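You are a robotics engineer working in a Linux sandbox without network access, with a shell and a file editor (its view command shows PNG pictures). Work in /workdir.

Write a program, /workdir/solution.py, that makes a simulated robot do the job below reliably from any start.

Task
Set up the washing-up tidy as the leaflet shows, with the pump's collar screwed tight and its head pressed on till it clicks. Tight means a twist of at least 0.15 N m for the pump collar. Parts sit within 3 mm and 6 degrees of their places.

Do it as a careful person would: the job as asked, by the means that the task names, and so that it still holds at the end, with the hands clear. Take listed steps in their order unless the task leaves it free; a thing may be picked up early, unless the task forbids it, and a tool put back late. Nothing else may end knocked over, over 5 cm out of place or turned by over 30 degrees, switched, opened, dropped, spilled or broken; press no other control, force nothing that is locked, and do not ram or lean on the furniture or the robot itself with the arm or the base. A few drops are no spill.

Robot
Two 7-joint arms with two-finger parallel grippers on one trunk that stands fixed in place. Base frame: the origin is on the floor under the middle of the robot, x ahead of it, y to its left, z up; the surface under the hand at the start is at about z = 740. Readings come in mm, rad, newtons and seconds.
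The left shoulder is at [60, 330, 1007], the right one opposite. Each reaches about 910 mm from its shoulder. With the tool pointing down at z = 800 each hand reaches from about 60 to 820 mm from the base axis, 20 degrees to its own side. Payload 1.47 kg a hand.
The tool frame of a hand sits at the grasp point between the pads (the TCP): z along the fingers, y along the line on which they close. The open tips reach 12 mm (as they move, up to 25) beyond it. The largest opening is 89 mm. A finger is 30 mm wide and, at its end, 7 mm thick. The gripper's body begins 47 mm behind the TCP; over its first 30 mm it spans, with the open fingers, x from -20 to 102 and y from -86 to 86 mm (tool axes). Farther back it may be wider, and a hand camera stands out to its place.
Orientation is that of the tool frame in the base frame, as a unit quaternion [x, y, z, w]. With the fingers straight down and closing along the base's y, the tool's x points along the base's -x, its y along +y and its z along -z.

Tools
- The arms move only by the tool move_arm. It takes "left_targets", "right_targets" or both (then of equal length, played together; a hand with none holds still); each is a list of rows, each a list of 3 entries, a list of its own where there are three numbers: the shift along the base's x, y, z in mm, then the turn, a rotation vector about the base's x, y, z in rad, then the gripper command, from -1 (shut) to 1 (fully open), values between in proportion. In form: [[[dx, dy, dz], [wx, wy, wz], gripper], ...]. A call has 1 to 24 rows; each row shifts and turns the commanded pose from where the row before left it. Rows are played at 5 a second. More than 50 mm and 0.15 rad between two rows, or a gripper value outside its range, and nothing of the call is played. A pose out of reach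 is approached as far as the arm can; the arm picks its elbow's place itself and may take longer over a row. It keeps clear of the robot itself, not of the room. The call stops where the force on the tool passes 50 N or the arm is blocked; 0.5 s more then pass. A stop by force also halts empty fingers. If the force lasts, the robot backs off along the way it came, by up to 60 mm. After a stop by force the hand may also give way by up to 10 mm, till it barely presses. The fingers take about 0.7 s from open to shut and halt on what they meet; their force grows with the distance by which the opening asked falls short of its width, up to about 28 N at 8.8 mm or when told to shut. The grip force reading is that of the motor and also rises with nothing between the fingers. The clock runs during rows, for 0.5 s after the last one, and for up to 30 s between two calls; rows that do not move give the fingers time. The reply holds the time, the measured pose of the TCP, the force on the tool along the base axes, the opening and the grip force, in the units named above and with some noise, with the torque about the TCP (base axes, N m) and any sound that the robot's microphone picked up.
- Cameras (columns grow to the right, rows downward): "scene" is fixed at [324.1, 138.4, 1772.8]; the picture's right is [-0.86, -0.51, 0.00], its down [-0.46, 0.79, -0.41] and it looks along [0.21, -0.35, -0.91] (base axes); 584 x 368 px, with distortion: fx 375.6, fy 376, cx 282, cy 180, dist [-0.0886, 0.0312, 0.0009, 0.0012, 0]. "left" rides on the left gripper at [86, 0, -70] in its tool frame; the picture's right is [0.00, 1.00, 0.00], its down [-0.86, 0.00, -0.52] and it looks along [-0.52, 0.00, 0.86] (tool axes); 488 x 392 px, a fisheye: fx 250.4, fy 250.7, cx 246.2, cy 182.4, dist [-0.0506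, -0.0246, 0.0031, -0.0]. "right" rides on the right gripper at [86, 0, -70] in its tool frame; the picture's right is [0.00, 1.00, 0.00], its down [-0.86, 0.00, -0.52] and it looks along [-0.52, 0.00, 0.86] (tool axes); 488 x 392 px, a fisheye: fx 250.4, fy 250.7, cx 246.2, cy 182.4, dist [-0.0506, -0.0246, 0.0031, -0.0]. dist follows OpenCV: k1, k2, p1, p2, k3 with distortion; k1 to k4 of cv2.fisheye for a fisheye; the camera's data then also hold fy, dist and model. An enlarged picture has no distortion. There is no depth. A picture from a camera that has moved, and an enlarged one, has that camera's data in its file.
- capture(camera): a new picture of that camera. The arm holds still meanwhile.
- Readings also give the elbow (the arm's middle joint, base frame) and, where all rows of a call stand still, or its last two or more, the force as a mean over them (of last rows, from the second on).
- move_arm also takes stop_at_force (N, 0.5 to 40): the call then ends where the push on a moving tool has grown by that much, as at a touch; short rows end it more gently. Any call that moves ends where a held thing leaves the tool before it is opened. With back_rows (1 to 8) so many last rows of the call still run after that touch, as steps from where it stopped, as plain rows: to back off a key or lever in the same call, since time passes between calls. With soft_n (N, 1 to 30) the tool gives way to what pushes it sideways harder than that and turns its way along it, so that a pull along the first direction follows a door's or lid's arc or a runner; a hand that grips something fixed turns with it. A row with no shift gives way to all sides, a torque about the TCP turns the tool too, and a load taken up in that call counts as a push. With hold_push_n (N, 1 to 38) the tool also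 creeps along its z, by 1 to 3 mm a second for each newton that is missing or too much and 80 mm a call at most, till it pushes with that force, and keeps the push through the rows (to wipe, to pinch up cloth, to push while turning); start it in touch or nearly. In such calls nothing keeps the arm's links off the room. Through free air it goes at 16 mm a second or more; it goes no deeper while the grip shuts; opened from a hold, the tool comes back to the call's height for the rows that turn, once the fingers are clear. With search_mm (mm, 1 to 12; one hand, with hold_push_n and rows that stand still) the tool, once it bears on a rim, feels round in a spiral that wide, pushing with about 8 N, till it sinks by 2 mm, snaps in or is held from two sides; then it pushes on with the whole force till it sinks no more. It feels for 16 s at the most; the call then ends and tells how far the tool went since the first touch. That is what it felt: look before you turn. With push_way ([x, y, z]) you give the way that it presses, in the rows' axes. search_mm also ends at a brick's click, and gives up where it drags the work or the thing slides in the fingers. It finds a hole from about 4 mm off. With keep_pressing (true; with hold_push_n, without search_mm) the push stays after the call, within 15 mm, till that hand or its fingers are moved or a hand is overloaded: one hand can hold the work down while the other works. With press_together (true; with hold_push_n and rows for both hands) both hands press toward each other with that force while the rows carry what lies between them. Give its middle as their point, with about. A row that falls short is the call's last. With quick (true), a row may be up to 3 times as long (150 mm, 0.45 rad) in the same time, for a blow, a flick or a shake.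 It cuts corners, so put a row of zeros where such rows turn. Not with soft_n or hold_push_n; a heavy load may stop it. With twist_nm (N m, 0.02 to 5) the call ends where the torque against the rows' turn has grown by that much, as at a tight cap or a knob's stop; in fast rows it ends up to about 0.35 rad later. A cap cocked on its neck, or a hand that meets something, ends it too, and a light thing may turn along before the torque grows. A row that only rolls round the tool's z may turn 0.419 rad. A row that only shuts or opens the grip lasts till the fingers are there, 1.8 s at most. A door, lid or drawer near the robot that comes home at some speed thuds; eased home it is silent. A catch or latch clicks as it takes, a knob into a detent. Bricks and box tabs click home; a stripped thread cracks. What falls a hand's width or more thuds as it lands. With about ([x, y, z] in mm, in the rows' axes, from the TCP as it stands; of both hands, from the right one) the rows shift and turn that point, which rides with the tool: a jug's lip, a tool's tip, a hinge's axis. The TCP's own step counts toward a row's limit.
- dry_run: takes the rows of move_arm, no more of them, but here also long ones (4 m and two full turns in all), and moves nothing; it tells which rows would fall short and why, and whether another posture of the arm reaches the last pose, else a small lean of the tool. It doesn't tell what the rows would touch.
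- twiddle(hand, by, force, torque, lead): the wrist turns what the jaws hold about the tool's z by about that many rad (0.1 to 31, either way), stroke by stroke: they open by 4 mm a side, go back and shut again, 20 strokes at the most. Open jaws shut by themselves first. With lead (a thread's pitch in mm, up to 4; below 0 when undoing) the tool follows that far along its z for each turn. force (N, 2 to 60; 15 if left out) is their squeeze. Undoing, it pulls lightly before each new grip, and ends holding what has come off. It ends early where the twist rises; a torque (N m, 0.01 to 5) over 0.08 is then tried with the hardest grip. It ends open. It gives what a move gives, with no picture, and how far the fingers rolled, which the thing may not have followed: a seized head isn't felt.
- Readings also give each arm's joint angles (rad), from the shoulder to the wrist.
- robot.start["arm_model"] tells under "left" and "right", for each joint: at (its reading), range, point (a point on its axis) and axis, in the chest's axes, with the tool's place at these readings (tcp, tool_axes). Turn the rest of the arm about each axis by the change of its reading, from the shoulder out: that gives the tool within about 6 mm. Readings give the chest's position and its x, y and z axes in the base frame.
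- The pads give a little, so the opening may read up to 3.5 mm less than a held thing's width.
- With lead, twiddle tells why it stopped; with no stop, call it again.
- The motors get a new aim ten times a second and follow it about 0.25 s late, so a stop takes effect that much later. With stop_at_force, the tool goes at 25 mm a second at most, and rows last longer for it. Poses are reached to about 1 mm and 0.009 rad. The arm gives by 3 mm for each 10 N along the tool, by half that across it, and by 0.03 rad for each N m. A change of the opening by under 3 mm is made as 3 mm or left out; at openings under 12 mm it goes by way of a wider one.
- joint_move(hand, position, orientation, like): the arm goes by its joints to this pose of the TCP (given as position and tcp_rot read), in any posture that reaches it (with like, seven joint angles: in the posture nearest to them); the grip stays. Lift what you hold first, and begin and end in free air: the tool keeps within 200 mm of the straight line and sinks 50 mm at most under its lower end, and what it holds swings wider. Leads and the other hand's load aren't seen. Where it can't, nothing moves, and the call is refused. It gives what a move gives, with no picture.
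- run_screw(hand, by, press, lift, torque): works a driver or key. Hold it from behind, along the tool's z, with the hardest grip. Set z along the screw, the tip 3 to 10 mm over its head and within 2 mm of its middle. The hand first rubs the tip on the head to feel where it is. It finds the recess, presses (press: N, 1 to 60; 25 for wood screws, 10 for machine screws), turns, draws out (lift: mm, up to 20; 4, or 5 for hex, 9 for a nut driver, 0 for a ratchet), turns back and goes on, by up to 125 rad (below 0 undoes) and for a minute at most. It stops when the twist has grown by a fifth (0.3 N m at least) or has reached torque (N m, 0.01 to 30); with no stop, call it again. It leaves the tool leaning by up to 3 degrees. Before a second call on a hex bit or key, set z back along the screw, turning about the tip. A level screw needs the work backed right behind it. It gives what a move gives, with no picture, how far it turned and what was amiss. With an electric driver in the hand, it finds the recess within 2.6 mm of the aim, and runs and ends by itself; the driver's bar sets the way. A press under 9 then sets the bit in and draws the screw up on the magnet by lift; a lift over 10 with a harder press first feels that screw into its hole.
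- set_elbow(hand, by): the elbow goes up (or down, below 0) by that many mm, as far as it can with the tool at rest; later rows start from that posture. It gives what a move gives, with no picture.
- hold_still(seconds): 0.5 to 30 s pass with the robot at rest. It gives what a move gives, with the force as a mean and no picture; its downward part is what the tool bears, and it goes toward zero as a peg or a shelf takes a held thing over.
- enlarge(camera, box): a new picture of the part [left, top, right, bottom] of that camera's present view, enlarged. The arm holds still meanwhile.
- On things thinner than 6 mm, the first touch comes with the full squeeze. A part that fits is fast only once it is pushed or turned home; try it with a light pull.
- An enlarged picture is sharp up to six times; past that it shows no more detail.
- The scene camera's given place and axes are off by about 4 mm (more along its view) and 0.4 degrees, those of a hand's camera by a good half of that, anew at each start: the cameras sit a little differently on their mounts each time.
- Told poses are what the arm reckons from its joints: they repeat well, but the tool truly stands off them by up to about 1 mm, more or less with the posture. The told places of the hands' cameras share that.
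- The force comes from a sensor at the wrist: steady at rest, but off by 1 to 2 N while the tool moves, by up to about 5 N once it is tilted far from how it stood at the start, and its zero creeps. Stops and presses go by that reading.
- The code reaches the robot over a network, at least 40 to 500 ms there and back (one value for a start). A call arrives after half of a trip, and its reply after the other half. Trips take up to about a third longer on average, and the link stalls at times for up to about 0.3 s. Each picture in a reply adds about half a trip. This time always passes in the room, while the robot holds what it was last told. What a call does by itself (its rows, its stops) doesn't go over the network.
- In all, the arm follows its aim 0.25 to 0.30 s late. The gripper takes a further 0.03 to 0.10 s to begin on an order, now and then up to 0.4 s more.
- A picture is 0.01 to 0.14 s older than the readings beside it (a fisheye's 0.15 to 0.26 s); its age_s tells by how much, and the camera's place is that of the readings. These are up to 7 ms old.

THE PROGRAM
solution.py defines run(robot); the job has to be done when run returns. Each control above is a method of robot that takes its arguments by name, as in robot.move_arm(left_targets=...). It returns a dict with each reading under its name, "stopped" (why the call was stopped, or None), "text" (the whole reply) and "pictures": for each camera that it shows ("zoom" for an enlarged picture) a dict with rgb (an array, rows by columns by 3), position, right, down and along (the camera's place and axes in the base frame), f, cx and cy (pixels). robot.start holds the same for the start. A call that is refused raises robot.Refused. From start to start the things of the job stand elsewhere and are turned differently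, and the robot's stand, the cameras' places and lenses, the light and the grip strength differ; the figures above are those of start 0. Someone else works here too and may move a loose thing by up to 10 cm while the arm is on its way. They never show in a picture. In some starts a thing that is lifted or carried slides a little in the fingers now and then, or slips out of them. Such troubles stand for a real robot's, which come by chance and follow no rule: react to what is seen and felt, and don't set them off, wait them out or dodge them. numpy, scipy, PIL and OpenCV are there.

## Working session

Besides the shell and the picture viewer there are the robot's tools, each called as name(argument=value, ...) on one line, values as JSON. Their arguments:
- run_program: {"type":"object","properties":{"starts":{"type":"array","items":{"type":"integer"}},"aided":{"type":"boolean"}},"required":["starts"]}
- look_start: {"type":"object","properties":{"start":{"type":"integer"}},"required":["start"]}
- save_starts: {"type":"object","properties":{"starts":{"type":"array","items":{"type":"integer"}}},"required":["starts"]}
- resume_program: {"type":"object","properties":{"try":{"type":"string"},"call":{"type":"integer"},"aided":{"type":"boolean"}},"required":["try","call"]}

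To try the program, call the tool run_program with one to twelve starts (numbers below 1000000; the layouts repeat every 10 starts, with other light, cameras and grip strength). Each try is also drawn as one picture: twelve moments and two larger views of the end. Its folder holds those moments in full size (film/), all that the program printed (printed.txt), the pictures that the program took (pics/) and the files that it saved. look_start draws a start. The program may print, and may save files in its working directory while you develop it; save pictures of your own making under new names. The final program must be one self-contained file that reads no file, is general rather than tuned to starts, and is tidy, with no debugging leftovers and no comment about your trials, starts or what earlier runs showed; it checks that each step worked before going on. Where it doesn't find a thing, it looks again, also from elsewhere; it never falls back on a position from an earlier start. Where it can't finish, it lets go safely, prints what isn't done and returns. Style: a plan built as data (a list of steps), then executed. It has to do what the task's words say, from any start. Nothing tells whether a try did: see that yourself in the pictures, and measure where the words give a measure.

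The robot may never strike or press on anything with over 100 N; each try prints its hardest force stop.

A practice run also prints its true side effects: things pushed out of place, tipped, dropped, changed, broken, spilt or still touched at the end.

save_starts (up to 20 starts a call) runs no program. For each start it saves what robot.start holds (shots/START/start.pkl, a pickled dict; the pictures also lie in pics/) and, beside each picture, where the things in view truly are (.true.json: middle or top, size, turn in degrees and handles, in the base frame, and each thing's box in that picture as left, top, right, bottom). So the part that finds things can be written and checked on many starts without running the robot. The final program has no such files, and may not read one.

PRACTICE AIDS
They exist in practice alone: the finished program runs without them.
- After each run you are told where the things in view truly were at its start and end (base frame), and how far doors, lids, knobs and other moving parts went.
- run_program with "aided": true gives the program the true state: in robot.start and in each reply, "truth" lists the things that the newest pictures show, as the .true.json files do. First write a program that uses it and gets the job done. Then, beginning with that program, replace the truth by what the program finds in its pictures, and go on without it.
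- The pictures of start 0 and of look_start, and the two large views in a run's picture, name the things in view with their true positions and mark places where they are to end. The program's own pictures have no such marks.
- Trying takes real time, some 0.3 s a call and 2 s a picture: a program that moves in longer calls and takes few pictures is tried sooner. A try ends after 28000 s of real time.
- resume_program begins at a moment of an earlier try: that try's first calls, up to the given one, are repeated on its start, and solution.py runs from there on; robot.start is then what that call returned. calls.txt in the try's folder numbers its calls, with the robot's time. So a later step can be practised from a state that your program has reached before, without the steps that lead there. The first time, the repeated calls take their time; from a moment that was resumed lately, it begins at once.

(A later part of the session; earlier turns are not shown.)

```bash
    """Looks for lost things: first round where they last were, then all over the bench, then from other sides."""
    middle = (rig.things.tray.last if rig.things.tray.pose is None else rig.things.tray.pose)[:2, 3]
    nearby = [tuple(carry(thing.last, thing.mesh.middle)[:2]) for thing in things if thing.last is not None]
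    tiles, pictures = [tuple(middle + tile) for tile in TILES], {}
    for arm in rig.arms:
        rig.park(arm)
    with rig.keeping_above(TALLEST):
        for centres in filter(None, [2 * nearby, tiles, tiles, tiles]):
            for centre in centres:
                pictures[centre] = pictures.get(centre, []) + look_over(rig, centre, pictures.get(centre, []))
            views = sum(pictures.values(), [])
            for thing in (thing for thing in things if thing.pose is None and views):
                poses = Search(thing, views, rig.placed()).candidates(middle + AREA, rig.homes(thing))
                log('  seek', thing.name, [(carry(p, thing.mesh.middle).round().tolist(), round(MERITS[id(p)], 2)) for p in poses[:3]])  # dev
                for _ in range(2):
                    if not poses or identify(rig, thing, poses[0]):
                        break
                    tried = carry(poses[0], thing.mesh.middle)
                    poses = [pose for pose in poses if length(carry(pose, thing.mesh.middle) - tried) > 25]
            if all(thing.pose is not None for thing in things):
                return


def need(rig, *things):
    """Makes sure that the poses of these things are known."""
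    for thing in things:
        if thing.pose is None:
            seek(rig, [thing])
        if thing.pose is None:
            raise Setback(f'the {thing.name} is not to be found')


def overview(rig):
    """Finds the board, the tray and the leaflet in wide pictures from high up."""
    fixtures, views = (rig.things.board, rig.things.tray, rig.things.leaflet), []
    for _ in range(3):
        for arm in rig.arms:
            centre = (640, 0.35 * arm.pivots[0, 1])
            rig.park(rig.other(arm))
            rig.watch(arm, patch(centre, 100), [view.eye for view in views if view.arm is arm], (), (520, 600), 0.9)
            views += [view for view in [rig.snap(arm, patch(centre, 330))] if view]
            arm.white = np.median([view.rgb[::4, ::4] for view in views if view.arm is arm], axis=(0, 1, 2))
        for thing in (thing for thing in fixtures if thing.pose is None):
            search = Search(thing, views, rig.placed())
            guess = search.best(search.candidates(BENCH, count=30000)[:4])
            thing.pose = guess and guess.pose
        if all(thing.pose is not None for thing in fixtures):
            return
    raise Setback('the board, the tray and the leaflet are not all in sight')


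def calibrate(rig):
    """Finds how the cameras sit on their mounts, from pictures of the tray from six sides."""
    tray, views = rig.things.tray, []
    for _, arm in itertools.product(range(3), rig.arms):
        rig.park(rig.other(arm))
        rig.watch(arm, landmarks(tray), [view.eye for view in views if view.arm is arm], [tray], (280, 340))
        views += [view for view in [rig.snap(arm, corners(tray, 12))] if view]
    guess, = fit([Guess(tray, tray.pose, LEVEL * [1, 1, 0.3, 1, 1, 1])], views, [], WIDE + FINE, True, 500)
    show(guess, views, [])  # dev
    for arm in rig.arms: log('   mount', np.round(twist_between(np.eye(4), arm.mount, np.zeros(3)) * [1, 1, 1, 57.3, 57.3, 57.3], 2))  # dev
    if guess.score < SURE:
        tray.lose()
        raise Setback('the tray is not where it seemed to be')
    tray.pose = guess.pose


def survey(rig):
    things = rig.things
    with rig.keeping_above(UNSEEN):
        overview(rig)
    with rig.keeping_above(TALLEST):
        calibrate(rig)
    seek(rig, [things.barrel, things.rail, things.flask, things.cradle, things.brush, things.dish, things.head, things.collar])


def measure(rig, guesses, views):
    """Fits the guesses to the views together. Things that fit take their new poses; the others are given back."""
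    others = [(thing.mesh, thing.pose) for thing in rig.placed(*(guess.thing for guess in guesses))]
    fit(guesses, views, others, WIDE + FINE)
    for guess in guesses: show(guess, views, others + [g.body for g in guesses if g is not guess], guess.score < SURE)  # dev
    for guess in reversed(guesses):
        if guess.score > SURE:
            guess.thing.move_to(guess.pose)
    for arm in rig.arms:
        if arm.held:
            arm.hold = inv(arm.tool) @ arm.held.pose
    return [guess.thing for guess in guesses if guess.score <= SURE]


def guess_hold(rig, arm, views):
    """A first guess at the pose of what is held, which may have slid or swung between the pads."""
    thing, others = arm.held, [(other.mesh, other.pose) for other in rig.placed(arm.held)]
    best, = fit([Guess(thing, thing.pose, LOOSE)], views, others, WIDE + FINE[:2])
    if best.score < 0.6:
        starts = [twisted(thing.pose, np.hstack([-sag * Z, swing * DEG * arm.tool[:3, 1]]), arm.tool[:3, 3])
                  for sag in (0, 8) for swing in (-36, -18, 0, 18, 36)]
        rivals = [fit([Guess(thing, start, LOOSE)], views, others, WIDE + FINE[:2])[0] for start in starts]
        best = max(rivals + [best], key=lambda guess: guess.score * (1.1 if guess is best else 1))
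    return Guess(thing, best.pose, LOOSE)


def seat_views(rig, seat, worker=None):
    """Two pictures of a part and the rim of its seat."""
    rim = carry(seat.pose, list(itertools.product((-25, 25), (-25, 25), (seat.depth - 15, seat.depth))))
    points = np.vstack([landmarks(seat.part)[::2], rim[1::2] + 8 * Z])
    return two_views(rig, points, np.vstack([corners(seat.part, 10), rim]), seat.part.stack, worker)


def inspect(rig, seat, worker=None):
    """Measures a part against its seat and tells whether it sits there."""
    part, base = seat.part, seat.base
    unseen = measure(rig, [Guess(part, part.pose, LOOSE), Guess(base, base.pose, LEVEL)], seat_views(rig, seat, worker))
    for thing in unseen:
        thing.lose()
    if unseen:
        raise Setback(f'the {unseen[0].name} is not seen in its place')
    log('   seated miss', np.round(seat.miss * [1, 1, 1, 57.3, 57.3, 57.3], 1), seat.holds)  # dev
    base.riders = [rider for rider in base.riders if rider is not part] + [part] * bool(seat.holds)
    return seat.holds
E
cat > src/j_job.py <<'E'


# ---------------------------------------------------------------- handling the parts

def come_near(rig, arm, at, grip):
    """Brings the hand, opened for a grip, to where it can slide in to the pose `at`."""
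    rig.open_to(arm, gap_for(grip['width']))
    rig.travel(arm, backed(at, grip['stand_off']), at)


def close_on(rig, arm, thing, at, grip):
    """Slides the fingers round a thing, shuts them and checks that they hold it."""
    blocked = rig.slide(arm, backed(at, grip['stand_off'] - 12), 5, stop_at_force=6)
    if not blocked and rig.slide(arm, at, 4, stop_at_force=5):
        rig.slide(arm, backed(arm.tool, 1.5))
    blocked = length((arm.tool - at)[:3, 3]) > 4.5
    if not blocked:
        rig.open_to(arm, 0)
    log('   gripped', arm.opening, 'of', grip['width'], 'off', np.round(twist_between(at, arm.tool, np.zeros(3))[:3], 1), 'force', arm.force)  # dev
    if blocked or abs(arm.opening - grip['width'] + 1) > 3.5:
        let_go(rig, arm, grip)
        thing.lose()
        raise Setback(f'the fingers missed the {thing.name}')


def let_go(rig, arm, grip):
    rig.open_to(arm, gap_for(grip['width']))
    rig.slide(arm, backed(arm.tool, grip['stand_off']), 5, stop_at_force=12)


def pick_up(rig, thing, move):
    """Takes a last look at a thing, lifts it and measures how it lies in the fingers; False if it is not as planned."""
    arm, grip, thing.pose = move.arm, move.grip, move.start
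    come_near(rig, arm, move.start @ grip['tool'], grip)
    if not identify(rig, thing, move.start, arm):
        thing.lose()
        raise Setback(f'the {thing.name} is not where it was')
    change = twist_between(move.start, thing.pose, thing.mesh.middle)
    if length(change[:3]) > 5 or length(change[3:]) > 9 * DEG:
        log('   changed', np.round(change, 2))  # dev
        return False
    close_on(rig, arm, thing, thing.pose @ grip['tool'], grip)
    rise = rig.room(arm, thing).rise(thing, thing.pose)
    arm.held, arm.hold, arm.grip, arm.source = thing, inv(arm.tool) @ thing.pose, grip, arm.tool
    if rig.slide(arm, shifted(arm.tool, rise * Z), 5, stop_at_force=12):
        release_at(rig, arm, arm.source)
        thing.lose()
        raise Setback(f'the {thing.name} does not come free')
    views = two_views(rig, landmarks(thing), corners(thing, 18), [thing], arm)
    if measure(rig, [guess_hold(rig, arm, views)], views):
        raise Setback(f'the {thing.name} is not seen in the fingers')
    return True


def lower(rig, arm, at, height):
    """Lowers the tool to `at`, gently from that height on, till its load bears; tells how far above `at` that was."""
    for above, step, force in ((height, 4, 6), (3, 3, 6), (-8, 1, 4)):
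        if arm.tool[2, 3] > at[2, 3] + above and rig.slide(arm, shifted(at, above * Z), step, stop_at_force=force):
            break
    log('   bears at', np.round(twist_between(at, arm.tool, np.zeros(3)) * [1, 1, 1, 57.3, 57.3, 57.3], 1), 'force', arm.force)  # dev
    return arm.tool[2, 3] - at[2, 3]


def release_at(rig, arm, at):
    lower(rig, arm, at, 10)
    let_go(rig, arm, arm.grip)


def set_down(rig, arm, at):
    """Carries the load to where the tool has the pose `at`, and leaves it there."""
    rig.travel(arm, shifted(at, rig.room(arm).rise(arm.held, at @ arm.hold) * Z), at)
    release_at(rig, arm, at)


def line_up(rig, arm, seat):
    """Holds the load just over its seat, lined up by sight, and gives the tool's pose that seats it."""
    for _ in range(4):
        views = seat_views(rig, seat, arm)
        unseen = measure(rig, [guess_hold(rig, arm, views), Guess(seat.base, seat.base.pose, LEVEL)], views)
        if seat.base in unseen:
            seat.base.lose()
        if unseen:
            raise Setback(f'the {unseen[0].name} is not seen where it should be')
        miss, at = seat.miss, seat.nearest @ inv(arm.hold)
        log('   miss', np.round(miss * [1, 1, 1, 57.3, 57.3, 57.3], 1))  # dev
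        rig.slide(arm, shifted(at, (seat.depth + HOVER) * Z), 5, stop_at_force=6)
        if length(miss[:2]) < 3 and length(miss[3:]) < 3 * DEG:
            return at
    raise Setback(f'the {seat.part.name} does not stay in line')


def push_down(rig, arm, depth, most):
    """Presses straight down in small steps till a click, that depth or that many newtons; then eases off."""
    touch, unloaded, clicks = arm.tool, arm.force, rig.clicks
    for _ in range(14):
        sunk = touch[2, 3] - arm.tool[2, 3]
        if rig.clicks > clicks or sunk > depth or arm.force[2] - unloaded[2] > most:
            break
        rig.slide(arm, shifted(touch, -(sunk + 3) * Z), 1.5)
        log('   push', np.round((arm.tool - touch)[:3, 3], 1), arm.force - unloaded, rig.clicks)  # dev
    for _ in range(4):
        if arm.force[2] - unloaded[2] > 3:
            rig.slide(arm, shifted(arm.tool, (arm.force - unloaded) * (0.25, 0.25, 0.55)), 3)
            log('   ease', np.round((arm.tool - touch)[:3, 3], 1), arm.force - unloaded)  # dev


def put_in(rig, seat, move):
    """Carries the load to its seat and lowers it in; where it stands on the rim, it is lined up anew."""
    arm, hover = move.arm, (seat.depth + HOVER) * Z
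    at = move.end @ inv(arm.hold)
    rig.travel(arm, shifted(at, hover + 15 * Z), at)
    for attempt in range(3):
        rig.slide(arm, shifted(at, hover), 5, stop_at_force=6)
        at = line_up(rig, arm, seat)
        at = meddle(at, seat, attempt)  # dev
        short = lower(rig, arm, at, seat.depth + 2.5)
        if short > seat.loose + 4 and attempt:
            rig.play(arm, [(np.zeros(3), np.zeros(3))], search_mm=4, hold_push_n=8, push_way=[0, 0, -1])
            short = arm.tool[2, 3] - at[2, 3]
            log('   searched', np.round((arm.tool - at)[:3, 3], 1), arm.force)  # dev
        if short < seat.loose + 4:
            if seat.push:
                push_down(rig, arm, short + 2, seat.push)
            return let_go(rig, arm, move.grip)
        rig.slide(arm, shifted(arm.tool, hover - short * Z), 5, stop_at_force=12)
    raise Setback(f'the {seat.part.name} does not go in')


def next_move(rig, seat):
    move = plan_move({arm: rig.room(arm, seat.part, parked=True) for arm in rig.arms}, seat, rig.things.board)
    if move is None:
        raise Setback(f'there is no way to move the {seat.part.name}')
    log('  move', seat.part.name, describe(move))  # dev
    return move


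def fit_part(rig, seat):
    """Brings a part to its seat, if need be by way of the board, and sees that it sits."""
    need(rig, seat.frame, seat.base, seat.part)
    if length(seat.miss[:3]) < 15 and inspect(rig, seat):
        return
    for _ in range(5):
        if not pick_up(rig, seat.part, next_move(rig, seat)):
            continue
        move = next_move(rig, seat)
        if not move.final:
            set_down(rig, move.arm, move.end @ inv(move.arm.hold))
            continue
        put_in(rig, seat, move)
        if inspect(rig, seat, move.arm):
            return
    raise Setback(f'the {seat.part.name} does not get to its place')


def come_over(rig, seat, grips):
    """Brings a hand straight over a part on the pump's axis; gives the arm, the grip and the pose to slide down to."""
    def upright():
        return pose_of(seat.part.middle, seat.nearest[:3, :3] @ facing) @ pose_of(-seat.part.mesh.middle)

    facing = rot(-seat.miss[5] * Z)
    rated = [(best_turns(arm, rig.room(arm, seat.part, parked=True), seat.part, [upright()], grips, 25), arm) for arm in rig.arms]
    ((costs,), (poses,)), arm = min(rated, key=lambda pair: pair[0][0].min())
    if not np.isfinite(costs.min()):
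        raise Setback(f'no hand gets over the {seat.part.name}')
    grip, pose = grips[np.argmin(costs)], poses[np.argmin(costs)]
    come_near(rig, arm, pose @ grip['tool'], grip)
    if not inspect(rig, seat, arm):
        raise Setback(f'the {seat.part.name} has come off')
    return arm, grip, shifted(pose, seat.part.middle - carry(pose, seat.part.mesh.middle)) @ grip['tool']


def top_grips(thing):
    return thing.grips[(thing.grips['flaw'] == 0) & (thing.grips['tool'][:, 2, 2] < -0.999)]


def screw_on(rig, seat):
    """Puts the collar on the flask's neck and turns it till the twist rises."""
    if seat.part not in seat.base.riders or seat.part.pose is None or seat.base.pose is None:
        fit_part(rig, seat)
    arm, grip, at = come_over(rig, seat, top_grips(seat.part))
    close_on(rig, arm, seat.part, at, grip)
    stopped = rig.call('twiddle', hand=arm.hand, by=22, force=20, torque=TIGHT, lead=PITCH)
    seat.part.pose = shifted(seat.part.pose, (arm.tool[2, 3] - at[2, 3]) * Z)
    let_go(rig, arm, grip)
    if not inspect(rig, seat, arm) or 'torque' not in (stopped or '') or seat.miss[2] < -3:
        raise Setback(f'the {seat.part.name} is not tight yet')


def press_on(rig, seat):
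    """Puts the head on the pump's stem; unless it has clicked by then, the finger tips press it home."""
    clicks = rig.clicks
    fit_part(rig, seat)
    if rig.clicks == clicks or seat.miss[2] < -3:
        top = pose_of((seat.part.mesh.points[:, 2].max() + tip_length(0)) * Z, UPSIDE_DOWN)
        arm, grip, at = come_over(rig, seat, np.concatenate([seat.part.grip(spin @ top, 0) for spin in spins(ROUND)]))
        rig.open_to(arm, 0)
        lower(rig, arm, at, 6)
        push_down(rig, arm, seat.loose + 4, 36)
        rig.slide(arm, shifted(at, 25 * Z))
        if not inspect(rig, seat, arm) or seat.miss[2] < -3:
            raise Setback(f'the {seat.part.name} is not home yet')


def turn_true(rig, seat):
    """Turns the head on its stem till the spout points as the leaflet shows."""
    need(rig, seat.frame, seat.base, seat.part)
    for _ in range(3):
        if abs(seat.miss[5]) < 3.5 * DEG:
            return
        arm, grip, at = come_over(rig, seat, top_grips(seat.part))
        close_on(rig, arm, seat.part, at, grip)
        turn = np.hstack([np.zeros(5), seat.miss[5]])
        rig.slide(arm, twisted(arm.tool, turn, arm.tool[:3, 3]))
        seat.part.pose = twisted(seat.part.pose, turn, arm.tool[:3, 3])
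        let_go(rig, arm, grip)
        inspect(rig, seat, arm)
    raise Setback(f'the {seat.part.name} does not stay turned')


def look_all_over(rig, *seats):
    """Looks at the finished tidy, and sees to any part that no longer sits."""
    tray = rig.things.tray
    need(rig, tray, *(seat.part for seat in seats))
    points = np.vstack([landmarks(seat.part)[::6] for seat in seats])
    views = two_views(rig, points, np.vstack([corners(thing, 5) for thing in tray.stack]), tray.stack)
    unseen = measure(rig, [Guess(thing, thing.pose, LEVEL) for thing in [seat.part for seat in reversed(seats)] + [tray]], views)
    for seat in seats:
        log('   final', seat.part.name, np.round(seat.miss * [1, 1, 1, 57.3, 57.3, 57.3], 1), seat.holds, seat.part in unseen)  # dev
    for seat in [seat for seat in seats if seat.part in unseen or not seat.holds]:
        fit_part(rig, seat)


def draw_back(rig):
    for arm in rig.arms:
        rig.park(arm)


def clear_hands(rig):
    """Puts back what is held, or at least down, and draws the hands away from the bench."""
    for arm in sorted(rig.arms, key=lambda arm: arm.held is not None):
        thing = arm.held
        with suppress(Setback):
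            if arm.tool[2, 3] < TALLEST + 40:
                rig.slide(arm, shifted(arm.tool, (rig.room(arm).rise(thing, thing.pose) if thing else 50) * Z), 5, stop_at_force=8)
            if thing:
                set_down(rig, arm, arm.source)
        with suppress(Setback):
            if arm.held:
                release_at(rig, arm, shifted(arm.tool, (TABLE - carry(thing.pose, thing.feet)[:, 2].min()) * Z))
            rig.park(arm)
        if thing:
            thing.lose()


# ---------------------------------------------------------------- the plan

TRIES = 6


@dataclass
class Step:
    title: str
    action: callable
    seats: tuple = ()


def make_plan(seats):
    return [Step('find the tray and the parts', survey),
            Step('set the sponge cradle into the middle pocket', fit_part, (seats.cradle,)),
            Step('set the brush dish into the round pocket', fit_part, (seats.dish,)),
            Step('stand the brush in its dish', fit_part, (seats.brush,)),
            Step('stand the flask in the square pocket', fit_part, (seats.flask,)),
            Step('hang the pump barrel in the flask', fit_part, (seats.barrel,)),
            Step('screw the collar on tight', screw_on, (seats.collar,)),
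            Step('press the pump head on till it clicks', press_on, (seats.head,)),
            Step('point the spout at the cradle', turn_true, (seats.head,)),
            Step('stand the cloth rail in its holes', fit_part, (seats.rail,)),
            Step('check that all still sits', look_all_over, (seats.cradle, seats.dish, seats.brush, seats.flask, seats.head, seats.rail)),
            Step('draw the hands back', draw_back)]


def perform(rig, step):
    """Carries out a step, beginning it anew after a setback; tells whether it was done."""
    for _ in range(TRIES):
        try:
            step.action(rig, *step.seats)
            return True
        except Setback as setback:
            print(f'{step.title}: {setback}')
            clear_hands(rig)
    return False


def run(robot):
    robot = Counted(robot)  # dev
    rig = Rig(robot)
    rig = maybe_resumed(rig)  # dev
    plan = make_plan(rig.seats)
    for done, step in enumerate(plan):
        if skip_step(rig, done, step): continue  # dev
        if not perform(rig, step):
            print('Not done:', '; '.join(step.title for step in plan[done:]))
            verdict(rig)  # dev
            return
    print('The washing-up tidy is set up.')
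    verdict(rig)  # dev
E
python3 - <<'E'
p='/workdir/src/j_job.py'; s=open(p).read()
s=s.replace("def come_near(","TIGHT = 0.23        # the twist to which the collar is screwed, in N m\nPITCH = 3.0         # of its thread\n\n\ndef come_near(",1)
open(p,'w').write(s)
p='/workdir/src/g_rig.py'; s=open(p).read()
s=s.replace("        self.floor = UNSEEN     # the hands stay above this\n","        self.floor = UNSEEN     # the hands stay above this\n")
s=s.replace('''    def other(self, arm):''','''    @contextmanager
    def keeping_above(self, floor):
        self.floor = floor
        try:
            yield
        finally:
            self.floor = TABLE if self.things.leaflet.pose is not None else UNSEEN

    def other(self, arm):''')
open(p,'w').write(s)
p='/workdir/src/a_geometry.py'; s=open(p).read()
s=s.replace("from contextlib import suppress","from contextlib import contextmanager, suppress")
open(p,'w').write(s)
p='/workdir/src/f_room.py'; s=open(p).read()
s=s.replace("def plan_move(rooms, thing, seat, board):","def plan_move(rooms, seat, board):").replace('''    holder = next((arm for arm in rooms if arm.held is thing), None)''','''    thing = seat.part
    holder = next((arm for arm in rooms if arm.held is thing), None)''')
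s=s.replace('''        places = stopovers(next(iter(rooms.values())), thing, board)
        onward''','''        places = stopovers(next(iter(rooms.values())), thing, board)
        onward''')
open(p,'w').write(s)
E
cat > dev/hooks.py <<'E'


# ======================================================== development only
import pickle, time, re, os, traceback
from PIL import Image
np.set_printoptions(suppress=True, linewidth=200, precision=2)
SHOWN, MERITS, NOTED, LAST = [], {}, [], {}
_LOG = []
def log(*a):
    if not _LOG: _LOG.append(open('log.txt', 'w') if not os.getcwd().rstrip('/') == '/workdir' else __import__('sys').stdout)
    print(*a, file=_LOG[0], flush=True)
_print = print
def print(*a, **k):
    if 'file' not in k and _LOG and _LOG[0].name == 'log.txt': log('>>>', *a)
    _print(*a, **k)
def describe(m):
    a, b = m.start @ m.grip['tool'], m.end @ m.grip['tool']
    f = lambda t: 'tilt %.0f az %.0f cam %.0f' % (angle_between(t[:3, 2], -Z) / DEG, heading(t[:3, 2]) / DEG, heading(t[:3, 0]) / DEG)
    return '%s cost %.1f w %.0f flaw %.1f final %s | %s -> %s at %s up %s' % (m.arm.hand, m.cost, m.grip['width'], m.grip['flaw'], m.final, f(a), f(b), np.round(m.end[:3, 3]), np.round(m.end[:3, 2], 1))
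def overlay(v, mesh, pose, others):
    im = np.clip(v.rgb * 1.3, 0, 255).astype('u1').copy()
    for u in v.project(carry(pose, v.outline(mesh, pose, 300, others)[0]))[0]:
        cv2.circle(im, (int(round(u[0])), int(round(u[1]))), 1, (255, 0, 255), -1)
    up = -v.pose[2, :2]
    k = int(round(np.arctan2(up[0], up[1]) / (np.pi / 2))) % 4
    return np.ascontiguousarray(np.rot90(im, -k))
def note(search, g):
    NOTED.append('t%.0f s%.2f g%.0f c%.2f' % (angle_between(g.pose[:3, 2], Z) / DEG, g.score, g.gain, search.rate(g.pose[None], 2.0)[1][0]))
def show(g, views, others, bad=False):
    n = len(SHOWN); SHOWN.append(g.thing.name)
    log('   [%d]%s %s mid %s tilt %.1f yaw %.1f score %.2f %s share %s moved %.1f' % (n, ' BAD' * bool(bad), g.thing.name, np.round(g.middle, 1), angle_between(g.pose[:3, 2], Z) / DEG, heading(g.pose[:3, 0]) / DEG, g.score, g.scores, g.shares,
        length(g.middle - g.thing.middle) if g.thing.pose is not None else -1), '{%s}' % ' | '.join(NOTED) if len(NOTED) > 1 or (bad and NOTED) else '')
    NOTED.clear()
    if views and _LOG[0].name == 'log.txt':
        os.makedirs('fits', exist_ok=True)
        Image.fromarray(np.hstack([cv2.resize(overlay(v, *g.body, others), (488, 488)) for v in views[:6]])).save('fits/%03d.jpg' % n, quality=88)
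        pickle.dump(dict(name=g.thing.name, pose=g.pose, views=[v.raw for v in views], poses={k: t.pose for k, t in vars(LAST['rig'].things).items()}, mounts={a.hand: a.mount for a in LAST['rig'].arms}, whites={a.hand: a.white for a in LAST['rig'].arms}), open('fits/%03d.pkl' % n, 'wb'))
_V0 = View.__init__
def _vinit(s, p, a, b):
    _V0(s, p, a, b); s.raw = dict(hand=a.hand, pic={k: v for k, v in p.items() if k != 'rgb'}, png=cv2.imencode('.png', p['rgb'])[1], balls=b.astype('f4'))
View.__init__ = _vinit
NAMES = {'tidy tray': 'tray', 'tidy parts board': 'board', 'sponge cradle': 'cradle', 'brush dish': 'dish', 'palm brush': 'brush', 'square flask': 'flask', 'pump barrel': 'barrel', 'pump collar': 'collar', 'pump head': 'head', 'cloth rail': 'rail'}
def watch_reply(rig, control, arguments, reply):
    LAST['t'] = reply.get('t'); LAST['rig'] = rig
    heard = reply['text'].partition('heard:')[2].split('\n')[0]
    stop = reply['stopped'] or ''
    if heard or (stop and not ('as much as was asked' in stop and arguments.get('stop_at_force', 0) <= 4)) or control == 'twiddle' or 'search_mm' in arguments:
        extra = [l for l in reply['text'].split('\n') if re.match('fingers|strokes|search|felt', l)]
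        log('   ! call %d t %.0f' % (rig.robot.n, reply['t']), control, arguments.get('stop_at_force', ''), stop[:150], 'HEARD' * bool(heard), heard, *extra)
        if 'search_mm' in arguments: log(reply['text'].split('\n')[-3:])
class Counted:
    def __init__(s, robot): s.r, s.n, s.start, s.Refused = robot, 0, robot.start, robot.Refused
    def __getattr__(s, name):
        f = getattr(s.r, name)
        def g(**k):
            r = f(**k); s.n += 1
            return r
        return g
RESUME = None
def skip_step(rig, k, step):
    if RESUME and k < RESUME['step']: return True
    st = {'poses': {n: t.pose for n, t in vars(rig.things).items()}, 'lasts': {n: t.last for n, t in vars(rig.things).items()}, 'riders': {n: [r.name for r in t.riders] for n, t in vars(rig.things).items()},
          'mounts': [a.mount for a in rig.arms], 'whites': [a.white for a in rig.arms], 'orders': [a.order for a in rig.arms], 'joints': [a.joints for a in rig.arms], 'call': rig.robot.n, 'step': k,
          'start': {n: v for n, v in rig.robot.start.items() if n != 'pictures'}, 'lens': {a.hand: {**a.lens, 'rgb': np.zeros(a.lens['rgb'].shape[:2] + (0,))} for a in rig.arms}}
    pickle.dump(st, open('state%d.pkl' % k, 'wb')); log('STEP', k, step.title, 'call', rig.robot.n, 't', LAST.get('t'), 'cpu %.0f' % time.process_time())
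def restore(robot, st):
    robot.start = {**st['start'], 'pictures': st['lens']}; robot.n = st['call']
    rig = Rig(robot); by = {t.name: t for t in vars(rig.things).values()}
    for n, p in st['poses'].items():
        t = getattr(rig.things, n); t.pose, t.last, t.riders = p, st['lasts'][n], [by[r] for r in st['riders'][n]]
    for a, m, o, w, j in zip(rig.arms, st['mounts'], st['orders'], st['whites'], st['joints']): a.mount, a.order, a.white, a.joints = m, o, w, j; a.tool = a.tools(j[None])[0]
    rig.floor = TABLE; LAST['rig'] = rig
    return rig
def maybe_resumed(rig):
    log('start')
    if not RESUME: return rig
    rig = restore(rig.robot, RESUME); rig.call('hold_still', seconds=0.5)
    return rig
def meddle(at, seat, attempt): return at
def verdict(rig): log('END call', rig.robot.n, 't', LAST.get('t'), 'cpu %.0f' % time.process_time())
E
sed -i 's/rig=Rig(FakeRobot(n),THINGS)/rig=Rig(FakeRobot(n))/; /for t in vars(THINGS)/d; /^THINGS=/d' dev/offline.py
sed -i 's/seats=make_seats(th)/seats=rig.seats/; s/c=search(t,views,others,area,\(.*\))$/c=Search(t,views,others).candidates(area,rig.homes(t),12000 if t.pinches else 30000)/' dev/t_search.py
export OMP_NUM_THREADS=1 OPENBLAS_NUM_THREADS=1; (python3 dev/t_search.py 0 1 2 3 4 6 7 > /tmp/a.txt 2>&1 &  python3 dev/t_search.py 8 9 10 12 17 18 > /tmp/b.txt 2>&1; wait); cat /tmp/a.txt /tmp/b.txt
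```

```text
   bears at [-0.2  0.   1.7 -0.2  0.2  0.3] force [-0.1 -0.1  0.3]
   seated miss [ 0.1  0.2 -0.9  0.   0.4 -0.4]
   bears at [ 0.7  0.6  1.8 -0.2  0.2 -0.2] force [0.1 0.  0.1]
   seated miss [ 0.   0.2 -1.3  0.5  0.2 -0. ]
   bears at [ 0.4 -0.3  1.9  0.2  0.1 -0. ] force [0.2 0.  0.5]
   seated miss [-0.1  0.6 -0.7 -0.   0.2  0. ]
   bears at [ 0.7  0.1  2.3  0.  -0.  -0.3] force [-0.3 -0.3 -2. ]
   seated miss [ 0.8  0.4 -2.6 -0.2 -0.1 -0.1]
   bears at [-0.4  0.7  0.9 -0.  -0.1 -0.2] force [-0.2 -0.2  0.6]
   seated miss [-0.3 -0.4 -0.6 -0.2  0.3  0. ]
   bears at [-0.1  0.1  8.5  0.1 -0.2  0. ] force [-0.3 -0.1  0.2]
   seated miss [ 0.4  0.3 -7.8 -0.8 -1.3  0. ]bash:  2945 Killed                     python3 dev/t_search.py 8 9 10 12 17 18 > /tmp/b.txt 2>&1
bash:  2944 Killed                     python3 dev/t_search.py 0 1 2 3 4 6 7 > /tmp/a.txt 2>&1
```

```bash
cd /workdir && free -m && nproc && ls -la . src dev && wc -l src/*.py dev/*.py
```

```text
               total        used        free      shared  buff/cache   available
Mem:            3984         230        3857          13          40        3754
Swap:              0           0           0
2
.:
total 108
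drwxr-xr-x  9 agent agent  4096 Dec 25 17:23 .
drwxr-xr-x 22 root  root   4096 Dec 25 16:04 ..
drwxr-xr-x  2 agent agent  4096 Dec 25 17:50 dev
drwxr-xr-x  2 agent agent  4096 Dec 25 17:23 old
drwxr-xr-x  2 agent agent  4096 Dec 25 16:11 pics
drwxr-xr-x 30 agent agent  4096 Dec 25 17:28 runs
drwxr-xr-x 22 agent agent  4096 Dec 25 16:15 shots
-rw-r--r--  1 agent agent 67985 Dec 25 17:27 solution.py
drwxr-xr-x  2 agent agent  4096 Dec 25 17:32 src
drwxr-xr-x  3 agent agent  4096 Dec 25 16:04 start0

dev:
total 92
drwxr-xr-x 2 agent agent  4096 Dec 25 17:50 .
drwxr-xr-x 9 agent agent  4096 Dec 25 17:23 ..
-rw-r--r-- 1 agent agent  2275 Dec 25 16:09 base.py
-rw-r--r-- 1 agent agent   644 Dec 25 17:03 build.py
-rw-r--r-- 1 agent agent  5682 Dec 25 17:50 hooks.py
-rw-r--r-- 1 agent agent   355 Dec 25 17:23 load.py
-rw-r--r-- 1 agent agent  4012 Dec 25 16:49 measure.py
-rw-r--r-- 1 agent agent   575 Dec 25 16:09 mont.py
-rw-r--r-- 1 agent agent   554 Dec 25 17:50 offline.py
-rw-r--r-- 1 agent agent 27762 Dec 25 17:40 poses.pkl
-rw-r--r-- 1 agent agent  1371 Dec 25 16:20 rect.py
-rw-r--r-- 1 agent agent  3602 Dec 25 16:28 shapes.py
-rw-r--r-- 1 agent agent  1975 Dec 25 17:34 t_colour.py
-rw-r--r-- 1 agent agent  1325 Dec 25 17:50 t_search.py
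-rw-r--r-- 1 agent agent   836 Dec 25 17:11 x1.py
-rw-r--r-- 1 agent agent  1455 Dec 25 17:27 x2.py

src:
total 112
drwxr-xr-x 2 agent agent  4096 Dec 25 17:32 .
drwxr-xr-x 9 agent agent  4096 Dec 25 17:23 ..
-rw-r--r-- 1 agent agent  7657 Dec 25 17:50 a_geometry.py
-rw-r--r-- 1 agent agent  7857 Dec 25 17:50 b_body.py
-rw-r--r-- 1 agent agent 12276 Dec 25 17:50 c_things.py
-rw-r--r-- 1 agent agent 13291 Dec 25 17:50 d_vision.py
-rw-r--r-- 1 agent agent 11382 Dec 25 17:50 e_search.py
-rw-r--r-- 1 agent agent 12187 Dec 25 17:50 f_room.py
-rw-r--r-- 1 agent agent  8093 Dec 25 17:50 g_rig.py
-rw-r--r-- 1 agent agent  9127 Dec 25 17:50 h_sight.py
-rw-r--r-- 1 agent agent 13839 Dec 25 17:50 j_job.py
   190 src/a_geometry.py
   138 src/b_body.py
   231 src/c_things.py
   241 src/d_vision.py
   192 src/e_search.py
   208 src/f_room.py
   167 src/g_rig.py
   183 src/h_sight.py
   310 src/j_job.py
    39 dev/base.py
    13 dev/build.py
    80 dev/hooks.py
     7 dev/load.py
    55 dev/measure.py
    12 dev/mont.py
    13 dev/offline.py
    19 dev/rect.py
    46 dev/shapes.py
    26 dev/t_colour.py
    18 dev/t_search.py
    13 dev/x1.py
    27 dev/x2.py
  2228 total
```

```bash
cd /workdir && cat src/a_geometry.py src/b_body.py
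```

```text
"""Sets up the washing-up tidy as its leaflet shows.

The parts are found and measured by fitting their shapes to the pictures of the hand cameras.
Grips and paths are chosen with a model of the arms and of the things on the bench.
Lengths are in mm and angles in rad; a pose is a 4 x 4 matrix.
"""
import itertools
from contextlib import contextmanager, suppress
from dataclasses import dataclass
from functools import cached_property, lru_cache
from operator import itemgetter
from types import SimpleNamespace

import cv2
import numpy as np
from scipy.spatial import Delaunay, cKDTree
from scipy.spatial.transform import Rotation

X, Y, Z = np.eye(3)
DEG = np.pi / 180


# ---------------------------------------------------------------- poses

def length(v):
    return np.linalg.norm(v, axis=-1)


def unit(v):
    return np.asarray(v, float) / np.maximum(length(v), 1e-9)[..., None]


def rot(rotvec):
    return Rotation.from_rotvec(rotvec).as_matrix()


def rotvec_of(matrix):
    return Rotation.from_matrix(matrix).as_rotvec()


def pose_of(position=(0, 0, 0), axes=np.eye(3)):
    """A pose, or a stack of poses from stacks of positions or axes."""
    pose = np.zeros(np.broadcast_shapes(np.shape(position)[:-1], np.shape(axes)[:-2]) + (4, 4))
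    pose[..., :3, :3], pose[..., :3, 3], pose[..., 3, 3] = axes, position, 1
    return pose


def turned(rotvec):
    return pose_of(axes=rot(rotvec))


def inv(pose):
    return np.linalg.inv(pose)


def carry(pose, points):
    """Points given in the frame `pose`, in its parent frame; for a stack of poses, a stack of them."""
    origin = pose[:3, 3] if pose.ndim == 2 else pose[..., None, :3, 3]
    return np.asarray(points) @ pose[..., :3, :3].swapaxes(-1, -2) + origin


def shifted(pose, shift):
    return pose_of(shift) @ pose


def backed(tool, by):
    """The tool's pose drawn back along its fingers."""
    return tool @ pose_of(np.multiply.outer(by, -Z))


def spins(count):
    """Turns about z, evenly spread round the circle."""
    return turned(np.outer(np.arange(count) * 2 * np.pi / count, Z))


def twisted(pose, twist, pivot):
    """The pose turned by twist[3:] about `pivot` and shifted by twist[:3]."""
    return pose_of(pivot + twist[:3]) @ turned(twist[3:]) @ pose_of(-pivot) @ pose


def twist_between(before, after, point):
    """The shift of a point of a body, and the body's turn, from one pose to another."""
    return np.hstack([carry(after, point) - carry(before, point), rotvec_of(after[:3, :3] @ before[:3, :3].T)])


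def angle_between(a, b):
    return np.arccos(np.clip((unit(a) * unit(b)).sum(axis=-1), -1, 1))


def turn_onto(a, b):
    """The shortest rotation vector that turns direction a into direction b."""
    return unit(np.cross(a, b)) * angle_between(a, b)


def spread_ways(count):
    """Directions spread evenly over all sides."""
    heights, turns = np.linspace(-1, 1, 2 * count + 1)[1::2], 2.4 * np.arange(count)
    return np.column_stack([np.sqrt(1 - heights ** 2)[:, None] * np.column_stack([np.cos(turns), np.sin(turns)]), heights])


def heading(direction):
    return np.arctan2(direction[..., 1], direction[..., 0])


def wrapped(angle, period=2 * np.pi):
    return (angle + period / 2) % period - period / 2


# ---------------------------------------------------------------- meshes

class Mesh:
    """Triangles, with the edges that can show in a picture."""

    def __init__(self, *pieces):
        starts = np.cumsum([0] + [len(points) for points, _ in pieces])
        self.points = np.vstack([points for points, _ in pieces])
        faces = np.vstack([faces + start for (_, faces), start in zip(pieces, starts)])
        _, first, same = np.unique(np.round(self.points, 3) + 0.0, axis=0, return_index=True, return_inverse=True)
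        faces = first[same.ravel()][faces]
        corners = self.points[faces]
        normals = np.cross(corners[:, 1] - corners[:, 0], corners[:, 2] - corners[:, 0])
        areas = np.linalg.norm(normals, axis=1) / 2
        self.faces, self.normals, self.areas = faces[areas > 1e-6], unit(normals[areas > 1e-6]), areas[areas > 1e-6]
        sides = np.sort(self.faces[:, [0, 1, 1, 2, 2, 0]].reshape(-1, 2), axis=1)
        order = np.lexsort(sides.T)
        pairs = np.flatnonzero((sides[order[:-1]] == sides[order[1:]]).all(axis=1))
        self.edges = sides[order[pairs]]
        self.beside = np.stack([order[pairs], order[pairs + 1]], axis=1) // 3
        self.creased = (self.normals[self.beside[:, 0]] * self.normals[self.beside[:, 1]]).sum(axis=1) < np.cos(52 * DEG)
        self.middle = (self.points.min(axis=0) + self.points.max(axis=0)) / 2
        self.radius = np.linalg.norm(self.points - self.middle, axis=1).max()

    def scatter(self, count):
        """Points spread evenly over the surface, and the normals there."""
        chance = np.random.default_rng(0)
        which = np.searchsorted(np.cumsum(self.areas) / self.areas.sum(), (np.arange(count) + 0.5) / count)
        shares = chance.dirichlet(np.ones(3), count)
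        return np.einsum('nk,nkj->nj', shares, self.points[self.faces[which]]), self.normals[which]


def loft(rings, capped=(True, True)):
    """A skin over closed rings of equally many points, which run anticlockwise about the way it grows."""
    rings = np.array(rings, float)
    if capped[0]:
        rings = np.concatenate([np.broadcast_to(rings[0].mean(axis=0), rings[:1].shape), rings])
    if capped[1]:
        rings = np.concatenate([rings, np.broadcast_to(rings[-1].mean(axis=0), rings[:1].shape)])
    index = np.arange(rings.shape[0] * rings.shape[1]).reshape(rings.shape[:2])
    beside = np.roll(index, -1, axis=1)
    faces = np.stack([index[:-1], beside[:-1], beside[1:], index[:-1], beside[1:], index[1:]], axis=-1)
    return rings.reshape(-1, 3), faces.reshape(-1, 3)


def ring(half_x, half_y, corner, z, at=(0, 0), steps=4):
    """A rectangle with round corners; a circle where all three sizes agree."""
    angles = (np.arange(4)[:, None] + np.linspace(0, 1, steps + 1)) * np.pi / 2
    signs = np.array([[1, 1], [-1, 1], [-1, -1], [1, -1]])[:, None]
    flat = signs * [half_x - corner, half_y - corner] + corner * np.stack([np.cos(angles), np.sin(angles)], axis=-1)
    return np.column_stack([flat.reshape(-1, 2) + at, np.full(4 * (steps + 1), z)])


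def lathe(profile, steps=10):
    """A round body from (radius, height) pairs, listed from the bottom outward and up."""
    return loft([ring(r, r, r, z, steps=steps) for r, z in profile])


def block(low, high):
    (x, y, _), (half_x, half_y, _) = np.add(low, high) / 2, np.subtract(high, low) / 2
    return loft([ring(half_x, half_y, 0, z, (x, y), 1) for z in (low[2], high[2])])


def tube(path, radius):
    """A round bar along (x, z) points."""
    path = np.array([(x, 0, z) for x, z in path], float)
    legs = unit(np.diff(path, axis=0))
    ways = unit(np.vstack([legs[:1], legs[:-1] + legs[1:], legs[-1:]]))
    circle = ring(radius, radius, radius, 0)
    return loft([point + circle[:, :1] * np.cross(Y, way) + circle[:, 1:2] * Y for point, way in zip(path, ways)])


def plate(outline, holes):
    """A level face inside one ring, with holes."""
    def dense(loop):
        ends = np.roll(loop, -1, axis=0)
        return np.vstack([np.linspace(a, b, int(np.linalg.norm(b - a) // 12) + 1, endpoint=False) for a, b in zip(loop, ends)])
    loops = [dense(loop) for loop in [outline] + holes]
    points = np.vstack(loops)
    owner = np.repeat(np.arange(len(loops)), [len(loop) for loop in loops])
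    faces = Delaunay(points[:, :2]).simplices
    return points, faces[(owner[faces] != owner[faces[:, :1]]).any(axis=1) | (owner[faces[:, 0]] == 0)]


# ---------------------------------------------------------------- the robot's body

TABLE = 740.0
WIDE_OPEN = 88.8
CAMERA = pose_of((85.8, 0, -70.3), np.column_stack([Y, unit((-0.8559, 0, -0.5172)), unit((-0.5172, 0, 0.8559))]))
PARKED = np.array([0.0, -0.55, 0.0, 2.15, 0.0, 1.45, -2.5])
LOWEST = np.array([-1.7, -1.3, -0.9, 0.58, -2.2, -1.4, -2.88])     # joint ranges, with room to spare
HIGHEST = np.array([1.7, 1.7, 0.9, 2.8, 2.2, 2.4, 2.88])


def tip_length(opening):
    """How far the finger tips reach beyond the TCP."""
    return np.sqrt(55 ** 2 - (opening / 2 - 8.9) ** 2) - 30


def ball_block(low, high, radius):
    """Balls (x, y, z, radius) that fill a box."""
    spans = [np.linspace(a + radius, b - radius, int(np.ceil((b - a) / (1.4 * radius) - 0.42))) if b - a > 2 * radius
             else [(a + b) / 2] for a, b in zip(low, high)]
    return np.array([(*centre, radius) for centre in itertools.product(*spans)])


def ball_row(start, end, radius):
    count = int(np.ceil(length(np.subtract(end, start)) / (0.8 * radius))) + 1
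    return np.column_stack([np.linspace(start, end, count), np.full(count, radius)])


@lru_cache(None)
def hand_balls(opening):
    """Balls that cover a gripper with its camera, in the tool's frame."""
    pad, tip = opening / 2, tip_length(opening)
    knuckle = (0, np.interp(opening, (0, 44, 89), (38, 58, 73)), np.interp(opening, (0, 44, 89), (-39, -52, -68)))
    finger = np.vstack([ball_block((-16, pad, tip - 44), (16, pad + 6.5, tip), 3.25),
                        ball_block((-9, pad, tip - 52), (9, pad + 14, tip - 7), 7),
                        ball_row((0, pad + 14, tip - 56), knuckle, 16)])
    return np.vstack([finger, finger * [1, -1, 1, 1],
                      ball_block((-24, -56, -90), (24, 56, -45), 20), ball_block((-42, -56, -155), (42, 56, -70), 28),
                      ball_block((68, -16, -101), (112, 16, -54), 16), ball_row((80, 0, -92), (37, 0, -120), 16),
                      ball_block((-61, -30, -128), (-29, 30, -72), 16), ball_row((0, 0, -150), (0, 0, -250), 50)])


class Arm:
    """One arm: its kinematics, its last readings and what it holds."""

    def __init__(self, hand, start):
        model = start['arm_model'][hand]
        chest = pose_of(start['chest position'], np.transpose(start['chest axes']))
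        self.hand, self.lens = hand, start['pictures'][hand]
        self.zero = np.array(model['at'])
        self.pivots, self.axes = carry(chest, model['point']), unit(model['axis']) @ chest[:3, :3].T
        self.zero_tool = chest @ pose_of(model['tcp'], rot(rotvec_of(np.transpose(model['tool_axes']))))
        shoulder, _, upper, elbow, wrist = self.pivots[:5]
        forearm = self.axes[4] * (self.axes[4] @ (elbow - wrist))
        outward = self.axes * np.sign(shoulder[1])
        bulge = wrist + 80 * outward[5]
        self.limbs = {1: ball_row(shoulder - 60 * outward[1], upper, 75),
                      3: np.vstack([ball_row(elbow - 40 * outward[3], elbow + 60 * outward[3], 65),
                                    ball_row(wrist + forearm, wrist + 0.6 * forearm, 60)]),
                      4: np.vstack([ball_row(wrist + 0.55 * forearm, bulge + 0.25 * forearm, 52),
                                    ball_row(bulge + 0.25 * forearm, bulge, 48)]),
                      5: np.vstack([ball_row(bulge, wrist - 25 * outward[5], 50), ball_row(wrist, backed(self.zero_tool, 250)[:3, 3], 52)])}
        self.mount = np.eye(4)      # where the camera truly sits, in the frame of its told pose
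        self.white = None           # the bench's colour to this camera
        self.order = 1.0            # the gripper's standing command
        self.held = None            # the thing in the fingers
        self.hold = None            # its pose in the tool's frame
        self.grip = None            # the grip with which it was taken
        self.source = None          # the tool's pose when it was taken
        self.read(start)

    def read(self, reply):
        self.tool = pose_of(reply[f'{self.hand}_position'], Rotation.from_quat(reply[f'{self.hand}_tcp_rot']).as_matrix())
        self.joints = np.array(reply[f'{self.hand}_joint angles'])
        self.opening = reply[f'{self.hand}_opening']
        self.force = np.array(reply[f'{self.hand}_wrist_force'])
        if self.held:
            self.held.pose = self.tool @ self.hold

    def links(self, joints):
        """For each row of joint angles, how each link has moved from the model's posture."""
        turns = rot(((joints - self.zero)[..., None] * self.axes).reshape(-1, 3)).reshape(-1, 7, 3, 3)
        links = pose_of(self.pivots - (turns @ self.pivots[..., None])[..., 0], turns)
        for i in range(1, 7):
            links[:, i] = links[:, i - 1] @ links[:, i]
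        return links

    def tools(self, joints):
        return self.links(joints)[:, 6] @ self.zero_tool

    def solve(self, targets, seeds=None):
        """Joint angles with the elbow up for a stack of tool poses, and which of them are in reach."""
        joints = np.array(np.broadcast_to(PARKED if seeds is None else seeds, (len(targets), 7)))
        if seeds is None:
            joints[:, 0] = self.axes[0, 2] * heading(backed(targets, 250)[:, :3, 3] - self.pivots[0])
        for damping in np.geomspace(60, 3, 18 if seeds is None else 10):
            links = self.links(joints)
            tools = links[:, 6] @ self.zero_tool
            axes = (links[:, :6, :3, :3] @ self.axes[:6, :, None])[..., 0]
            pivots = (links[:, :6, :3, :3] @ self.pivots[:6, :, None])[..., 0] + links[:, :6, :3, 3]
            effects = np.concatenate([np.cross(axes, tools[:, None, :3, 3] - pivots),
                                      200 * np.cross(axes, tools[:, None, :3, 2])], axis=2)
            misses = np.hstack([(targets - tools)[:, :3, 3], 200 * (targets - tools)[:, :3, 2]])
            pull = (damping * np.array([0, 0, 0.9, 0, 0.25, 0])) ** 2
            steps = np.linalg.solve(effects @ effects.swapaxes(1, 2) + np.diag(pull + damping ** 2),
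                                    effects @ misses[..., None] - (pull * joints[:, :6])[..., None])[..., 0]
            steps /= np.maximum(np.abs(steps).max(axis=1, keepdims=True) / 0.5, 1)
            joints[:, :6] = np.clip(joints[:, :6] + steps, LOWEST[:6], HIGHEST[:6])
        left = inv(self.tools(joints)) @ targets
        joints[:, 6] += heading(left[:, :3, 0]) * np.sign(self.axes[6] @ self.zero_tool[:3, 2])
        if seeds is None:
            joints[:, 6] = wrapped(joints[:, 6])
        return joints, (length(left[:, :3, 3]) < 1.5) & (length(left[:, :2, 2]) < 0.01) & (np.abs(joints[:, 6]) < HIGHEST[6])

    def limb_balls(self, joints):
        links = self.links(joints)
        return np.concatenate([moved_balls(links[:, link], balls) for link, balls in self.limbs.items()], axis=1)

    def balls(self, joints, loaded=True):
        """Balls that cover the arm, its hand and its load in each of these postures."""
        balls = hand_balls(round(self.opening))
        if self.held and loaded:
            balls = np.vstack([balls, moved_balls(self.hold, self.held.balls)])
        return np.concatenate([self.limb_balls(joints), moved_balls(self.tools(joints), balls)], axis=1)


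def moved_balls(poses, balls):
    centres = carry(poses, balls[:, :3])
    return np.concatenate([centres, np.broadcast_to(balls[:, 3:], centres.shape[:-1] + (1,))], axis=-1)


def strain(joints):
    """How awkward postures are: a swung elbow, a stretched or folded arm, a straight wrist, a joint near its end."""
    _, _, swing, elbow, twist, wrist, roll = np.abs(joints).T
    excesses = [swing / 0.45, twist / 1.6, (1.0 - elbow) / 0.4, (elbow - 2.45) / 0.25,
                (0.45 - wrist) / 0.35, (wrist - 2.0) / 0.3, (roll - 2.55) / 0.35]
    return sum(np.maximum(excess, 0) ** 2 for excess in excesses)
```

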